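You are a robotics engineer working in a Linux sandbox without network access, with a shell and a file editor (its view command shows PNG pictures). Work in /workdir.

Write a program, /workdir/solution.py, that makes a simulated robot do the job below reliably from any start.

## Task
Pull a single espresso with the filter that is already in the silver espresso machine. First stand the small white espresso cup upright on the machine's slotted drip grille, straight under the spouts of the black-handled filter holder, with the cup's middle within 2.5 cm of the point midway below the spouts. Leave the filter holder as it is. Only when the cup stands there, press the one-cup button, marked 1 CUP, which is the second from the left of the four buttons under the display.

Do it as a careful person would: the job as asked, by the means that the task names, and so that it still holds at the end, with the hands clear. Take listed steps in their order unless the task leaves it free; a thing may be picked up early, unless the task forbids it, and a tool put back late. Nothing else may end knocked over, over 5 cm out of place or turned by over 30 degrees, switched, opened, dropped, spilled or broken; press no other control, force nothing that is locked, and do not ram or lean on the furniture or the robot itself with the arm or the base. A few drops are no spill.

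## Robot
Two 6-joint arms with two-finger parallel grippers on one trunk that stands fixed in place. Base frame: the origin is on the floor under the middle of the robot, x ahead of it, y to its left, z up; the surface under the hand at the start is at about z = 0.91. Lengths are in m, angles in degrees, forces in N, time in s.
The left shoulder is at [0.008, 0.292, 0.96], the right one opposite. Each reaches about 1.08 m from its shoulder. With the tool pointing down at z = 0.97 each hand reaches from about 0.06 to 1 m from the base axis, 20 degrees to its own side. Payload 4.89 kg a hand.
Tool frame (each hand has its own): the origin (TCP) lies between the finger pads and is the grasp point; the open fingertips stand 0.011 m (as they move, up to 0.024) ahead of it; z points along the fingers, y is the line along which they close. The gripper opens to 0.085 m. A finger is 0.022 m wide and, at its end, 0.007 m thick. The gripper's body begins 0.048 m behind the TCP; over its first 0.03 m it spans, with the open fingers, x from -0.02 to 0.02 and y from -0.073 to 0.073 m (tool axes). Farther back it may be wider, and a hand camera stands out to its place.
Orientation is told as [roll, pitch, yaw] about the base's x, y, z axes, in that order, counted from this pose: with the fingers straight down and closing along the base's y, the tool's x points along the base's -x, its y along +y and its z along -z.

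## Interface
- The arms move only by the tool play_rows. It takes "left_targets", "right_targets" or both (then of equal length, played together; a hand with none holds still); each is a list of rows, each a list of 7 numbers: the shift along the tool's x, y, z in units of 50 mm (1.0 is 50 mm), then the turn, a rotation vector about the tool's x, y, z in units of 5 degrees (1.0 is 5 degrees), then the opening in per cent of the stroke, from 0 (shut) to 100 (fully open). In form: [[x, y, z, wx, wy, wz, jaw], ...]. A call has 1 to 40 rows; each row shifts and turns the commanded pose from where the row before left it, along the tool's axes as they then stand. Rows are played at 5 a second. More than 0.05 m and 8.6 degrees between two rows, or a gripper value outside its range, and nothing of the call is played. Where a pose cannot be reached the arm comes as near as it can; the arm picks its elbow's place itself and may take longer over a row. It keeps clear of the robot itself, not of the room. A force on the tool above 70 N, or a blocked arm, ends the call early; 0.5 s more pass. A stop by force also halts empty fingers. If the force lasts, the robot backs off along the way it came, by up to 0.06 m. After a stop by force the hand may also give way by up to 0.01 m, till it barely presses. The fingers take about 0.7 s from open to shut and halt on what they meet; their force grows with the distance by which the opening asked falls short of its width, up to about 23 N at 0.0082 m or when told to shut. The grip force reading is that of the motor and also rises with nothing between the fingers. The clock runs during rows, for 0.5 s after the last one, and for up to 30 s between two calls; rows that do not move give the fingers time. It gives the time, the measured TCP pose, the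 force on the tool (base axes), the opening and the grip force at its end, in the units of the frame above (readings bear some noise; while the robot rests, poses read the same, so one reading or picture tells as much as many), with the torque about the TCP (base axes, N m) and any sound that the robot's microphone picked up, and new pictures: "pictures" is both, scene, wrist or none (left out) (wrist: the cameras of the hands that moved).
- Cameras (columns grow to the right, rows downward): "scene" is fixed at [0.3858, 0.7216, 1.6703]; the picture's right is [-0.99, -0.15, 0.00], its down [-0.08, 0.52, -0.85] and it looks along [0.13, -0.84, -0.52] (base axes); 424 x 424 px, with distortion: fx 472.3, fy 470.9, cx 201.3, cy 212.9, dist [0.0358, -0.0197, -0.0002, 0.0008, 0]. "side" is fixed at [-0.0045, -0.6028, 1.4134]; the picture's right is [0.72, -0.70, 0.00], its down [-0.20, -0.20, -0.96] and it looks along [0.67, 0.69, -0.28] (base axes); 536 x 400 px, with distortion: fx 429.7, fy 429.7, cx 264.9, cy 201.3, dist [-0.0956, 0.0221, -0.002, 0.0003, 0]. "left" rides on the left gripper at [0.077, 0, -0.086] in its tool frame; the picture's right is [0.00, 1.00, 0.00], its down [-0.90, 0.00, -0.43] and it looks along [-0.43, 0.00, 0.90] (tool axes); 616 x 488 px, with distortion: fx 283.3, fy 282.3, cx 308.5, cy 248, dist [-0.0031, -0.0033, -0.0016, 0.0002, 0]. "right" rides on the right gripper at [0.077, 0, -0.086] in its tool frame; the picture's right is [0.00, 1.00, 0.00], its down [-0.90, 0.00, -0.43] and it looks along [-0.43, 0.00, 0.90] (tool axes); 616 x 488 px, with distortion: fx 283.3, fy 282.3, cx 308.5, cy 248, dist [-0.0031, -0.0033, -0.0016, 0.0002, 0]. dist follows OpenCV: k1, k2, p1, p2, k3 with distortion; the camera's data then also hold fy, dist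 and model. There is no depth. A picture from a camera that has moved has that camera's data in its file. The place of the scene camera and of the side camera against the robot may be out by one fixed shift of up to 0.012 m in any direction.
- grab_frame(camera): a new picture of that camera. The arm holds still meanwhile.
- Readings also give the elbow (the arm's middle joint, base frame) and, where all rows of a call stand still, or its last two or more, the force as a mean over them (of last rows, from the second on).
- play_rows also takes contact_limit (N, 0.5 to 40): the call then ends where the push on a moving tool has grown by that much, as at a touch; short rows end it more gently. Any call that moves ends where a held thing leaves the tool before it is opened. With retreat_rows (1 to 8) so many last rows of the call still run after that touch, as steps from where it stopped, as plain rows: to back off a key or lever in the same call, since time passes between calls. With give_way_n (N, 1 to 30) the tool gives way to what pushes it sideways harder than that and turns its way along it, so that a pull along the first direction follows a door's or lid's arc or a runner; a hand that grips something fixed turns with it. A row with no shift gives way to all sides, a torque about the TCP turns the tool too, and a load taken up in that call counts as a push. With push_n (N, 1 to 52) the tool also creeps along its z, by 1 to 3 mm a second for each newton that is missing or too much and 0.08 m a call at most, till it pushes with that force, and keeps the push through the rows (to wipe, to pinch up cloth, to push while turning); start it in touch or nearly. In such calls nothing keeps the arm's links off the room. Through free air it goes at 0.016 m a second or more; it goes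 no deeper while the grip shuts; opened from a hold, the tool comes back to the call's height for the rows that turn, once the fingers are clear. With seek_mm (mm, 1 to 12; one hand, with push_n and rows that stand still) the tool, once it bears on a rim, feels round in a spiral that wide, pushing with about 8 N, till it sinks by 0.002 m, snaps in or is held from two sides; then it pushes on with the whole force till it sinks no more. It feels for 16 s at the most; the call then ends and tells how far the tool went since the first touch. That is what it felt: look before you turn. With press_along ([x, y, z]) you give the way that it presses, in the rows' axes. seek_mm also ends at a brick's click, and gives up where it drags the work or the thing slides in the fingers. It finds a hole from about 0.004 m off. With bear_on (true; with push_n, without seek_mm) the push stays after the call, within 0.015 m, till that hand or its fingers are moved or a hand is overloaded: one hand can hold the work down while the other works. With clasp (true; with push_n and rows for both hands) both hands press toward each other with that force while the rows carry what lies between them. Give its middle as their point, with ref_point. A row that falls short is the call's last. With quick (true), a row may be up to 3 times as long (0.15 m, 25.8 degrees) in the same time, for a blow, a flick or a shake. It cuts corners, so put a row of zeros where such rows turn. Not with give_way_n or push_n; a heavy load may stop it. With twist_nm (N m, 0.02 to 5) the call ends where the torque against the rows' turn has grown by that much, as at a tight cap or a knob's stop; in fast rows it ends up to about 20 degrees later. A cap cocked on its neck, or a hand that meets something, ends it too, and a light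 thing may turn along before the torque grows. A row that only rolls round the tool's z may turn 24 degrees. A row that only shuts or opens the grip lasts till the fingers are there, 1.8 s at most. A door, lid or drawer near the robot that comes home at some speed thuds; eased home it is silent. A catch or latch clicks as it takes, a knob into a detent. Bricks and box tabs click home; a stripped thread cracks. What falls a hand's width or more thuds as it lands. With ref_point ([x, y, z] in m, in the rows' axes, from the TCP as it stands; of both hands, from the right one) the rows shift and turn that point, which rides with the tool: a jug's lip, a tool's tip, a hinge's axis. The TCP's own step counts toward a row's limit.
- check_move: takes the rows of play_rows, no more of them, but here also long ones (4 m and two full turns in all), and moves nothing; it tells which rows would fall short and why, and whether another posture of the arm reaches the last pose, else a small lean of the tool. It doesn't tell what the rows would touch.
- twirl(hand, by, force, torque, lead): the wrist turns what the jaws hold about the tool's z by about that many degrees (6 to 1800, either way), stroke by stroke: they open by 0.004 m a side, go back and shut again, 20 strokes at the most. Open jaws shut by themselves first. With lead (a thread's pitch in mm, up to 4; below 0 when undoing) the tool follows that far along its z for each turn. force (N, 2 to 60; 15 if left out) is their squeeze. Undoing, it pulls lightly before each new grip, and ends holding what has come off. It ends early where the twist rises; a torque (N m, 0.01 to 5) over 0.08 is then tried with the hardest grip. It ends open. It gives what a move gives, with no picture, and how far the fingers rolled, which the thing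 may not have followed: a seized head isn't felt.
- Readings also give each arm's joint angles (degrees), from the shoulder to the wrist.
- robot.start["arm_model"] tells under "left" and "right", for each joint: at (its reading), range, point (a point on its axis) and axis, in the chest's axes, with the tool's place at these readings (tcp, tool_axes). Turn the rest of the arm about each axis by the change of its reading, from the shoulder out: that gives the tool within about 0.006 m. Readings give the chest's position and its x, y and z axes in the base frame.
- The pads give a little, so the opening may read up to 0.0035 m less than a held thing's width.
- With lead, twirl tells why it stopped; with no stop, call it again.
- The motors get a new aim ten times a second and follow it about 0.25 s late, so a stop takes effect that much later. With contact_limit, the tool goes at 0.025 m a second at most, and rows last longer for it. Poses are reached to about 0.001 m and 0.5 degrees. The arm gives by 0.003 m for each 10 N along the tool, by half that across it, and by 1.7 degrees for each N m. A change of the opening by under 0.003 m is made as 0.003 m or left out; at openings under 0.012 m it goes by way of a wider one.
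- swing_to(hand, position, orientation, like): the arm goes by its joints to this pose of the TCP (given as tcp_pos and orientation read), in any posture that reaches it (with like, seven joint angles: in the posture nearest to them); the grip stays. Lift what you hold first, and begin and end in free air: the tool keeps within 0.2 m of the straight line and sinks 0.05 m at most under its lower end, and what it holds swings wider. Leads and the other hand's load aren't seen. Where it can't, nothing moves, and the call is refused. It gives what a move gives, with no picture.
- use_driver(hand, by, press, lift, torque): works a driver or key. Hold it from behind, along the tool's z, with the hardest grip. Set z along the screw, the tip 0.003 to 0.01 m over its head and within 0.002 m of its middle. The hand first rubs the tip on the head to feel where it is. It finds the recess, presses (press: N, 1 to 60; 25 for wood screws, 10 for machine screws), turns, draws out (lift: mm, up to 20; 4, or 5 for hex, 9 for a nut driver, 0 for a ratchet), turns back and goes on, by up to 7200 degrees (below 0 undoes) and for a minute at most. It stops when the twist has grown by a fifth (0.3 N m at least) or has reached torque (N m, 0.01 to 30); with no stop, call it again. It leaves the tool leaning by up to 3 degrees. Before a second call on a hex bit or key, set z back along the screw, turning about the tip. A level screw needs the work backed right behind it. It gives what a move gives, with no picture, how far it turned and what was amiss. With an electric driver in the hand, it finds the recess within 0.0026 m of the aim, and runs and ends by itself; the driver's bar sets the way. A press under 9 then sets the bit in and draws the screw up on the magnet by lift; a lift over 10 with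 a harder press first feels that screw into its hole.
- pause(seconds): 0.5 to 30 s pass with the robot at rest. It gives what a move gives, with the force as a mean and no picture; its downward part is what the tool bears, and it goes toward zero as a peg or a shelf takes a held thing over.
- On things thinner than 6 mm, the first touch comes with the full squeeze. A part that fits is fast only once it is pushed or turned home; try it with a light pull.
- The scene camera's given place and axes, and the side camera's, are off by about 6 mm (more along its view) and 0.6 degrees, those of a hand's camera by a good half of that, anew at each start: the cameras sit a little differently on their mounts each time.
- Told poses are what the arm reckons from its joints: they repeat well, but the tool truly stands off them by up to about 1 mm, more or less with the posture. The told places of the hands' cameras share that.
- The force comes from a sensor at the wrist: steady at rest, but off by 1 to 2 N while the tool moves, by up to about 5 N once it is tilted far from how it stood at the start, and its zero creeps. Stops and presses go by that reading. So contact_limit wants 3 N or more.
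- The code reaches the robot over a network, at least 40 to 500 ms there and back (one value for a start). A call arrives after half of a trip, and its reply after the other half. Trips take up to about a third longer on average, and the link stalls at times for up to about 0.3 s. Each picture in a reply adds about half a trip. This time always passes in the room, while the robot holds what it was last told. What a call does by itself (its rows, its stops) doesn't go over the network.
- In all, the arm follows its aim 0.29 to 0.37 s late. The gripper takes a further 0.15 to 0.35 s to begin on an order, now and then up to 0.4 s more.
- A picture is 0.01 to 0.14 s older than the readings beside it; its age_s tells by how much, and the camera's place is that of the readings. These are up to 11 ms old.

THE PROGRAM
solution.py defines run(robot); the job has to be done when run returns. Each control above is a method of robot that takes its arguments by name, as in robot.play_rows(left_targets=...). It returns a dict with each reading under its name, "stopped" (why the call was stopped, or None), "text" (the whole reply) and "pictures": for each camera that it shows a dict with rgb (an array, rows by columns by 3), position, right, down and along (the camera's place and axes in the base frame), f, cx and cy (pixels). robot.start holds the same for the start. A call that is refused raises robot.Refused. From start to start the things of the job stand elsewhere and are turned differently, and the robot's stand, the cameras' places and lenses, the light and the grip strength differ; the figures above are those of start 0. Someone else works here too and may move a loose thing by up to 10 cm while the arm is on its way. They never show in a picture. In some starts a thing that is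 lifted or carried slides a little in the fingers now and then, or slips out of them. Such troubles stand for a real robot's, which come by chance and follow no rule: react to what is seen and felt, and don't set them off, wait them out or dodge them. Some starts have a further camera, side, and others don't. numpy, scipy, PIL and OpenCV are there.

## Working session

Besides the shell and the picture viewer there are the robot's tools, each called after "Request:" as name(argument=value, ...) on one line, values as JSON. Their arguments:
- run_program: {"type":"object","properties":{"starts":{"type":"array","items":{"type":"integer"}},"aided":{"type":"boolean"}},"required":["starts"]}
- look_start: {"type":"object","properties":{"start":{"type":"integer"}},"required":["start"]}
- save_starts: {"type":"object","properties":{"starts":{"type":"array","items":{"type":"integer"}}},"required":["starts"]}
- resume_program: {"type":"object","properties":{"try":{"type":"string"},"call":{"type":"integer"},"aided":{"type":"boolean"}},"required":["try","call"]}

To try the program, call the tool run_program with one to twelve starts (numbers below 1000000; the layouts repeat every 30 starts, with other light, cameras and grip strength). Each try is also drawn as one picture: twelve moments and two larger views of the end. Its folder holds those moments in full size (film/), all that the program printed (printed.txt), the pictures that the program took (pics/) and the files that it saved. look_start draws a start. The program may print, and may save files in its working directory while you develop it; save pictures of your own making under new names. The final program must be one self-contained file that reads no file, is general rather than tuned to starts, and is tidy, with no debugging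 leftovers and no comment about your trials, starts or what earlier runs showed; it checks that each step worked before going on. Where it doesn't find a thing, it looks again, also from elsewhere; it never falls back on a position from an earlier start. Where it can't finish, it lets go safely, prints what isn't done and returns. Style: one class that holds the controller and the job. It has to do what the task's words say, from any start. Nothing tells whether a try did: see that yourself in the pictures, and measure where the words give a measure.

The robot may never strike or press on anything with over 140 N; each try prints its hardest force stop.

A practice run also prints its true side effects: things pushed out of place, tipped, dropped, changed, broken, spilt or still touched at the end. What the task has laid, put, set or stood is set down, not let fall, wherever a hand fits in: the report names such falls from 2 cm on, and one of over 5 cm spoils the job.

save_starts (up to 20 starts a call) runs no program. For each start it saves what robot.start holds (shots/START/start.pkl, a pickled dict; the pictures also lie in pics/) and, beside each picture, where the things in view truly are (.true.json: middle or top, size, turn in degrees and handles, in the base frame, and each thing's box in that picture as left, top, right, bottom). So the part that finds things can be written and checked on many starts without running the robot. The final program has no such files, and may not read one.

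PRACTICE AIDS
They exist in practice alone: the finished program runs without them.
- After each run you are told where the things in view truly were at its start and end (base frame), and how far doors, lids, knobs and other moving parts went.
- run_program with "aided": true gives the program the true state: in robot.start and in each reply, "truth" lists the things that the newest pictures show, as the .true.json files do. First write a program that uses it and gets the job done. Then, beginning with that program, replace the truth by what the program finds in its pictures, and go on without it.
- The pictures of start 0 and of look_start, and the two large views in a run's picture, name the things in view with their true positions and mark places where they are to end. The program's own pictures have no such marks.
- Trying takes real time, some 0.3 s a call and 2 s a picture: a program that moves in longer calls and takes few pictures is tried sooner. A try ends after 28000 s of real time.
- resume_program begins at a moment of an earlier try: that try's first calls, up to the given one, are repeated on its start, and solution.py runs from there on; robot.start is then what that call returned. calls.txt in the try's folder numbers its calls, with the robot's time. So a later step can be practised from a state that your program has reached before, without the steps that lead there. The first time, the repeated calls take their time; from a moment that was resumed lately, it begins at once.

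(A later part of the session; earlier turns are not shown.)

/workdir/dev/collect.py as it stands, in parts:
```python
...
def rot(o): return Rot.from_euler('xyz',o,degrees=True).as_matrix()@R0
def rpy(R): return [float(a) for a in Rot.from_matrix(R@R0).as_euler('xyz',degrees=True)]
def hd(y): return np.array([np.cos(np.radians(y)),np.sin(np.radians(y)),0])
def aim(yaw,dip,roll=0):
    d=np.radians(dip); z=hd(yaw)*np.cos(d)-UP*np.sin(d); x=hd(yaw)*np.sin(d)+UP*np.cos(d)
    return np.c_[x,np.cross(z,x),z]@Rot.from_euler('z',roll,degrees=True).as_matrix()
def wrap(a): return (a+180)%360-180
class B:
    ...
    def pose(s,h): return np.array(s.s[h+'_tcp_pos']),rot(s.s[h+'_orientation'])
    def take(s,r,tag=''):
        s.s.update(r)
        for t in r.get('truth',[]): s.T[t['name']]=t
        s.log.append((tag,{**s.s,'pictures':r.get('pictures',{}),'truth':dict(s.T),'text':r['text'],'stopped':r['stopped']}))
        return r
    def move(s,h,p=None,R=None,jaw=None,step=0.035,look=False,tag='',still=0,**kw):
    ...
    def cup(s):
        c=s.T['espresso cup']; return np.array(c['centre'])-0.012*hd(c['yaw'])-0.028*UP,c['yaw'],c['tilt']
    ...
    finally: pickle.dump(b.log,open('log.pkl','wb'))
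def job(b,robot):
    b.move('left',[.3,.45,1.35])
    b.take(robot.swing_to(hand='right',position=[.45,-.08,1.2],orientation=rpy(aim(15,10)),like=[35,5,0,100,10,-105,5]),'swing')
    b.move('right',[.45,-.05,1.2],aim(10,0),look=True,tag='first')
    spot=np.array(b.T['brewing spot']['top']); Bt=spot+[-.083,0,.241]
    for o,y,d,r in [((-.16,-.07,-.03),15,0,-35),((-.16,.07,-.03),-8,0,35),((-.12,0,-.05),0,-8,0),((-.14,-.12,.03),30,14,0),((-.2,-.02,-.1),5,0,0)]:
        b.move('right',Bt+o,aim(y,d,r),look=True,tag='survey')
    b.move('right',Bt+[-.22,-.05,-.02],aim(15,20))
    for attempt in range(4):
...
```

View /workdir/dev/v.png

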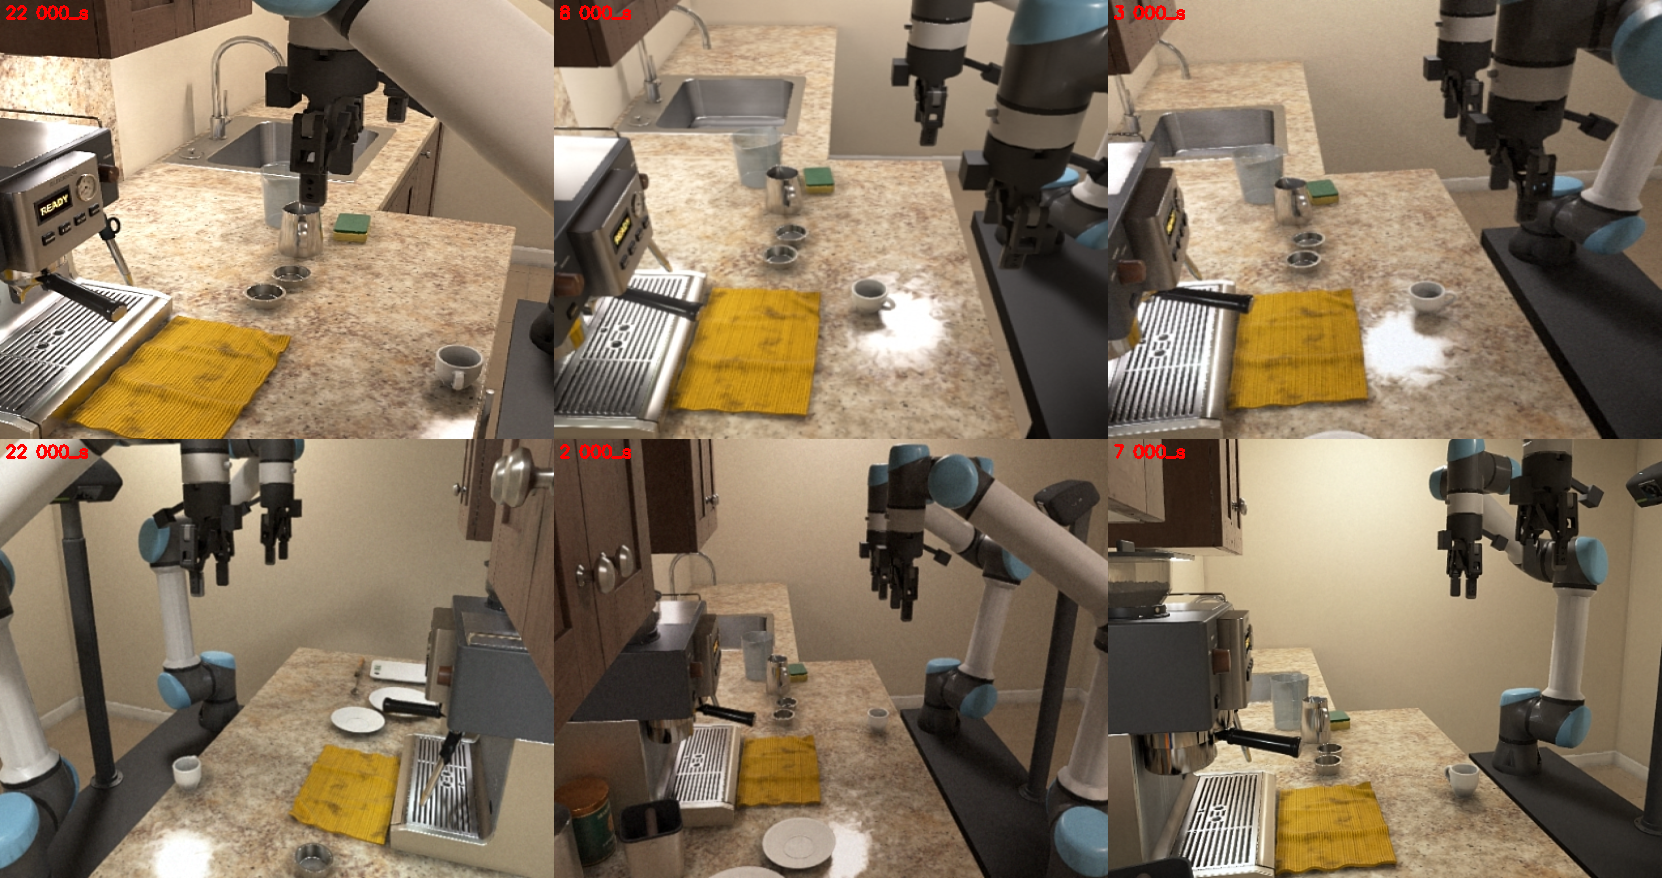

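```bash
cd /workdir; python3 - <<'E'
s=open('dev/collect.py').read()
head=s[:s.index('def job(')]
body='''
def j1r(p,R):
    v=(p-.242*R[:,2])[:2]-[.06,-.42]; r=np.linalg.norm(v)
    return np.degrees(np.arctan2(v[1],v[0])-np.arcsin(min(1,.133/r))),r
def job(b,robot):
    def level():
        b.move('right',[.42,-.1,1.28],rot([0,0,0]))
        b.take(robot.swing_to(hand='right',position=[.48,-.08,1.22],orientation=rpy(aim(18,10)),like=[30,0,0,100,0,-100,0]),'swing')
    def down():
        b.move('right',[.48,-.08,1.22],aim(18,10))
        b.take(robot.swing_to(hand='right',position=[.42,-.1,1.28],orientation=[0,0,0],like=[25,0,0,70,70,90,25]),'swing')
    b.move('left',[.38,.27,1.55])
    level()
    b.move('right',[.48,-.03,1.2],aim(10,0),look=True,tag='first')
    spot=np.array(b.T['brewing spot']['top']); Bt=spot+[-.083,0,.241]
    for o,y,d,r in [((-.16,-.07,-.03),15,0,-35),((-.16,.05,-.03),-5,0,35),((-.12,0,-.05),0,-8,0),((-.14,-.12,.03),30,14,0),((-.2,-.02,-.1),5,0,0)]:
        b.move('right',Bt+o,aim(y,d,r),look=True,tag='survey')
    b.move('right',Bt+[-.22,-.05,-.02],aim(15,10))
    for attempt in range(6):
        foot,h,tilt=b.cup()
        if tilt>15:
            print('cup tilted',b.T['espresso cup']); down(); b.move('right',[min(foot[0],.55),foot[1],1.2],look=True,tag='lying'); return
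        cand=[]
        for y in np.arange(0,61,2.5):
            js=[j1r(foot-k*hd(y),aim(y,14)) for k in (0,.09)]
            if all(j>-5 and r>.23 and abs(j-y)<45 for j,r in js) and (abs(wrap(h-y))<45 or abs(wrap(h-y-180))<18):
                cand.append((abs(y-28)*.3+min(abs(wrap(h-y))*.5,2*abs(wrap(h-y-180))+5),y))
        if foot[2]>.94: cand=[(0,28)]
        if not cand:
            down(); b.move('right',look=True,tag='high')
            foot,h,tilt=b.cup()
            turn=wrap(28-h); a=min((h,h-180,h+180),key=lambda a:max(abs(a),abs(a+turn)))
            e=float(np.clip(a+turn,-120,120))
            b.move('right',foot+[0,0,.16],rot([0,0,0]),look=True,tag='top')
            if np.linalg.norm(b.cup()[0]-foot)>.01: print('moved at top',b.cup()[0]-foot); level(); continue
            b.move('right',foot+[0,0,.10],rot([0,0,a]),look=True,tag='top')
            if np.linalg.norm(b.cup()[0]-foot)>.01: print('moved at top2',b.cup()[0]-foot); b.move('right',foot+[0,0,.2],rot([0,0,0])); level(); continue
            b.move('right',foot+[0,0,.04],contact_limit=5,look=True,tag='taround'); b.move('right',jaw=0,still=3,look=True,tag='tgrip')
            st=[]
            def rel2(): return np.round(1000*(b.cup()[0]-b.pose('right')[0])@b.pose('right')[1]).astype(int).tolist(),b.cup()[2],round(b.s['right_width']*1000)
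            st.append(rel2())
            b.move('right',foot+[0,0,.055]); g=np.r_[spot[:2]+[-.385,-.03],.91]
            b.move('right',g+[0,0,.055],rot([0,0,e]),look=True,tag='theld'); st.append(rel2())
            b.move('right',g+[0,0,.03],contact_limit=3,tag='down'); b.move('right',jaw=100,still=3)
            b.move('right',g+[0,0,.11],look=True,tag='top'); b.move('right',g+[0,0,.25],rot([0,0,0]),look=True,tag='top')
            print('restaged',round(a),round(e),st,np.round(b.cup()[0]-g,3),b.cup()[1:])
            level()
            continue
        y=min(cand)[1]; R=aim(y,14); f=hd(y)
        if foot[2]>.94: b.move('right',foot-.24*f+.07*UP,R)
        b.move('right',foot-.09*f+(.09 if foot[2]<.94 else .045)*UP,R,jaw=100,look=True,tag='pre')
        if np.linalg.norm(b.cup()[0]-foot)>.01: print('moved at pre',b.cup()[0]-foot); b.move('right',foot-.09*f+.17*UP); continue
        b.move('right',foot-.065*f+.043*UP,R,look=True,tag='pre')
        if np.linalg.norm(b.cup()[0]-foot)>.01: print('moved at pre2',b.cup()[0]-foot); b.move('right',foot-.09*f+.17*UP); continue
        b.move('right',foot-.004*f+.043*UP,R,look=True,tag='around',contact_limit=5)
        b.move('right',jaw=0,still=3,look=True,tag='grip')
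        def rel():
            p,Rr=b.pose('right'); c=b.T['espresso cup']; return np.round(1000*(b.cup()[0]-p)@np.c_[Rr[:,2]*[1,1,0]/np.cos(np.radians(14)),Rr[:,1],UP]).astype(int).tolist()+[c['tilt'],round(b.s['right_width']*1000)]
        st=[rel()]
        R=aim(28,14); f2=hd(28); t=spot+.043*UP-.004*f2
        ok=True
        if foot[2]<.94:
          b.move('right',foot-.004*f+.066*UP,look=True,tag='held'); st.append(rel())
          for p,kw in ((t-.25*f2-.026*UP,{}),(t-.18*f2+.012*UP,{}),(t-.08*f2+.012*UP,dict(contact_limit=5))):
            if b.s['right_width']<.04 or b.s['stopped']: break
            b.move('right',p,R,look=True,tag='held',**kw); st.append(rel())
        f=f2
        print('h',round(wrap(h-y)),'grip',b.s['right_grip_force'],[x for i,x in enumerate(st) if i==0 or np.abs(np.array(x)-st[i-1]).max()>1])
        if b.s['right_width']<.04 or b.s['stopped']:
            b.take(robot.pause(seconds=1)); b.move('right',look=True,tag='lost')
            print('LOST',len(st),b.s['time'],b.T['espresso cup']['centre'],b.T['espresso cup']['tilt'],b.s['stopped'])
            p=b.pose('right')[0]; b.move('right',p+.02*UP,jaw=100); b.move('right',p-.08*f+.04*UP,look=True,tag='lost');b.move('right',[.5,-.08,1.15],look=True,tag='lost'); continue
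        t=spot+b.pose('right')[0]-b.cup()[0]
        b.move('right',t+.008*UP,R,contact_limit=5,look=True,tag='held'); a=rel()
        b.move('right',t-.006*UP,R,contact_limit=3,tag='down')
        b.move('right',jaw=100,still=3,look=True,tag='around')
        p=b.pose('right')[0]
        b.move('right',p-.1*f+.005*UP,look=True,tag='placed')
        b.move('right',p-.24*f+.03*UP,look=True,tag='placed')
        b.move('right',Bt+[-.2,-.12,-.1],aim(28,0),look=True,tag='check')
        b.move('right',Bt+[-.2,-.02,-.1],aim(5,0),look=True,tag='check')
        print('off',a,np.round(1000*(b.cup()[0]-spot),1),b.cup()[1:])
        if np.linalg.norm(b.cup()[0]-spot)<.002: break
    else: return
    bt=Bt+[0,.017,0]
    b.move('right',bt+[-.14,0,0],aim(0,0),jaw=0,look=True,tag='ready')
    b.move('right',bt+[-.035,0,0])
    r=b.move('right',bt+[-.012,0,0],contact_limit=6,step=0.003,tag='press')
    if r.get('heard')!='click': print('press',r.get('heard'),r['right_wrist_force'],r['right_tcp_pos'][0]-bt[0])
    b.move('right',bt+[-.14,0,0],look=True,tag='brew')
    b.take(robot.pause(seconds=8)); b.move('right',look=True,tag='end')
'''
open('dev/collect2.py','w').write(head+body)
E
cp dev/collect2.py solution.py
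```

```text
(no output)
```

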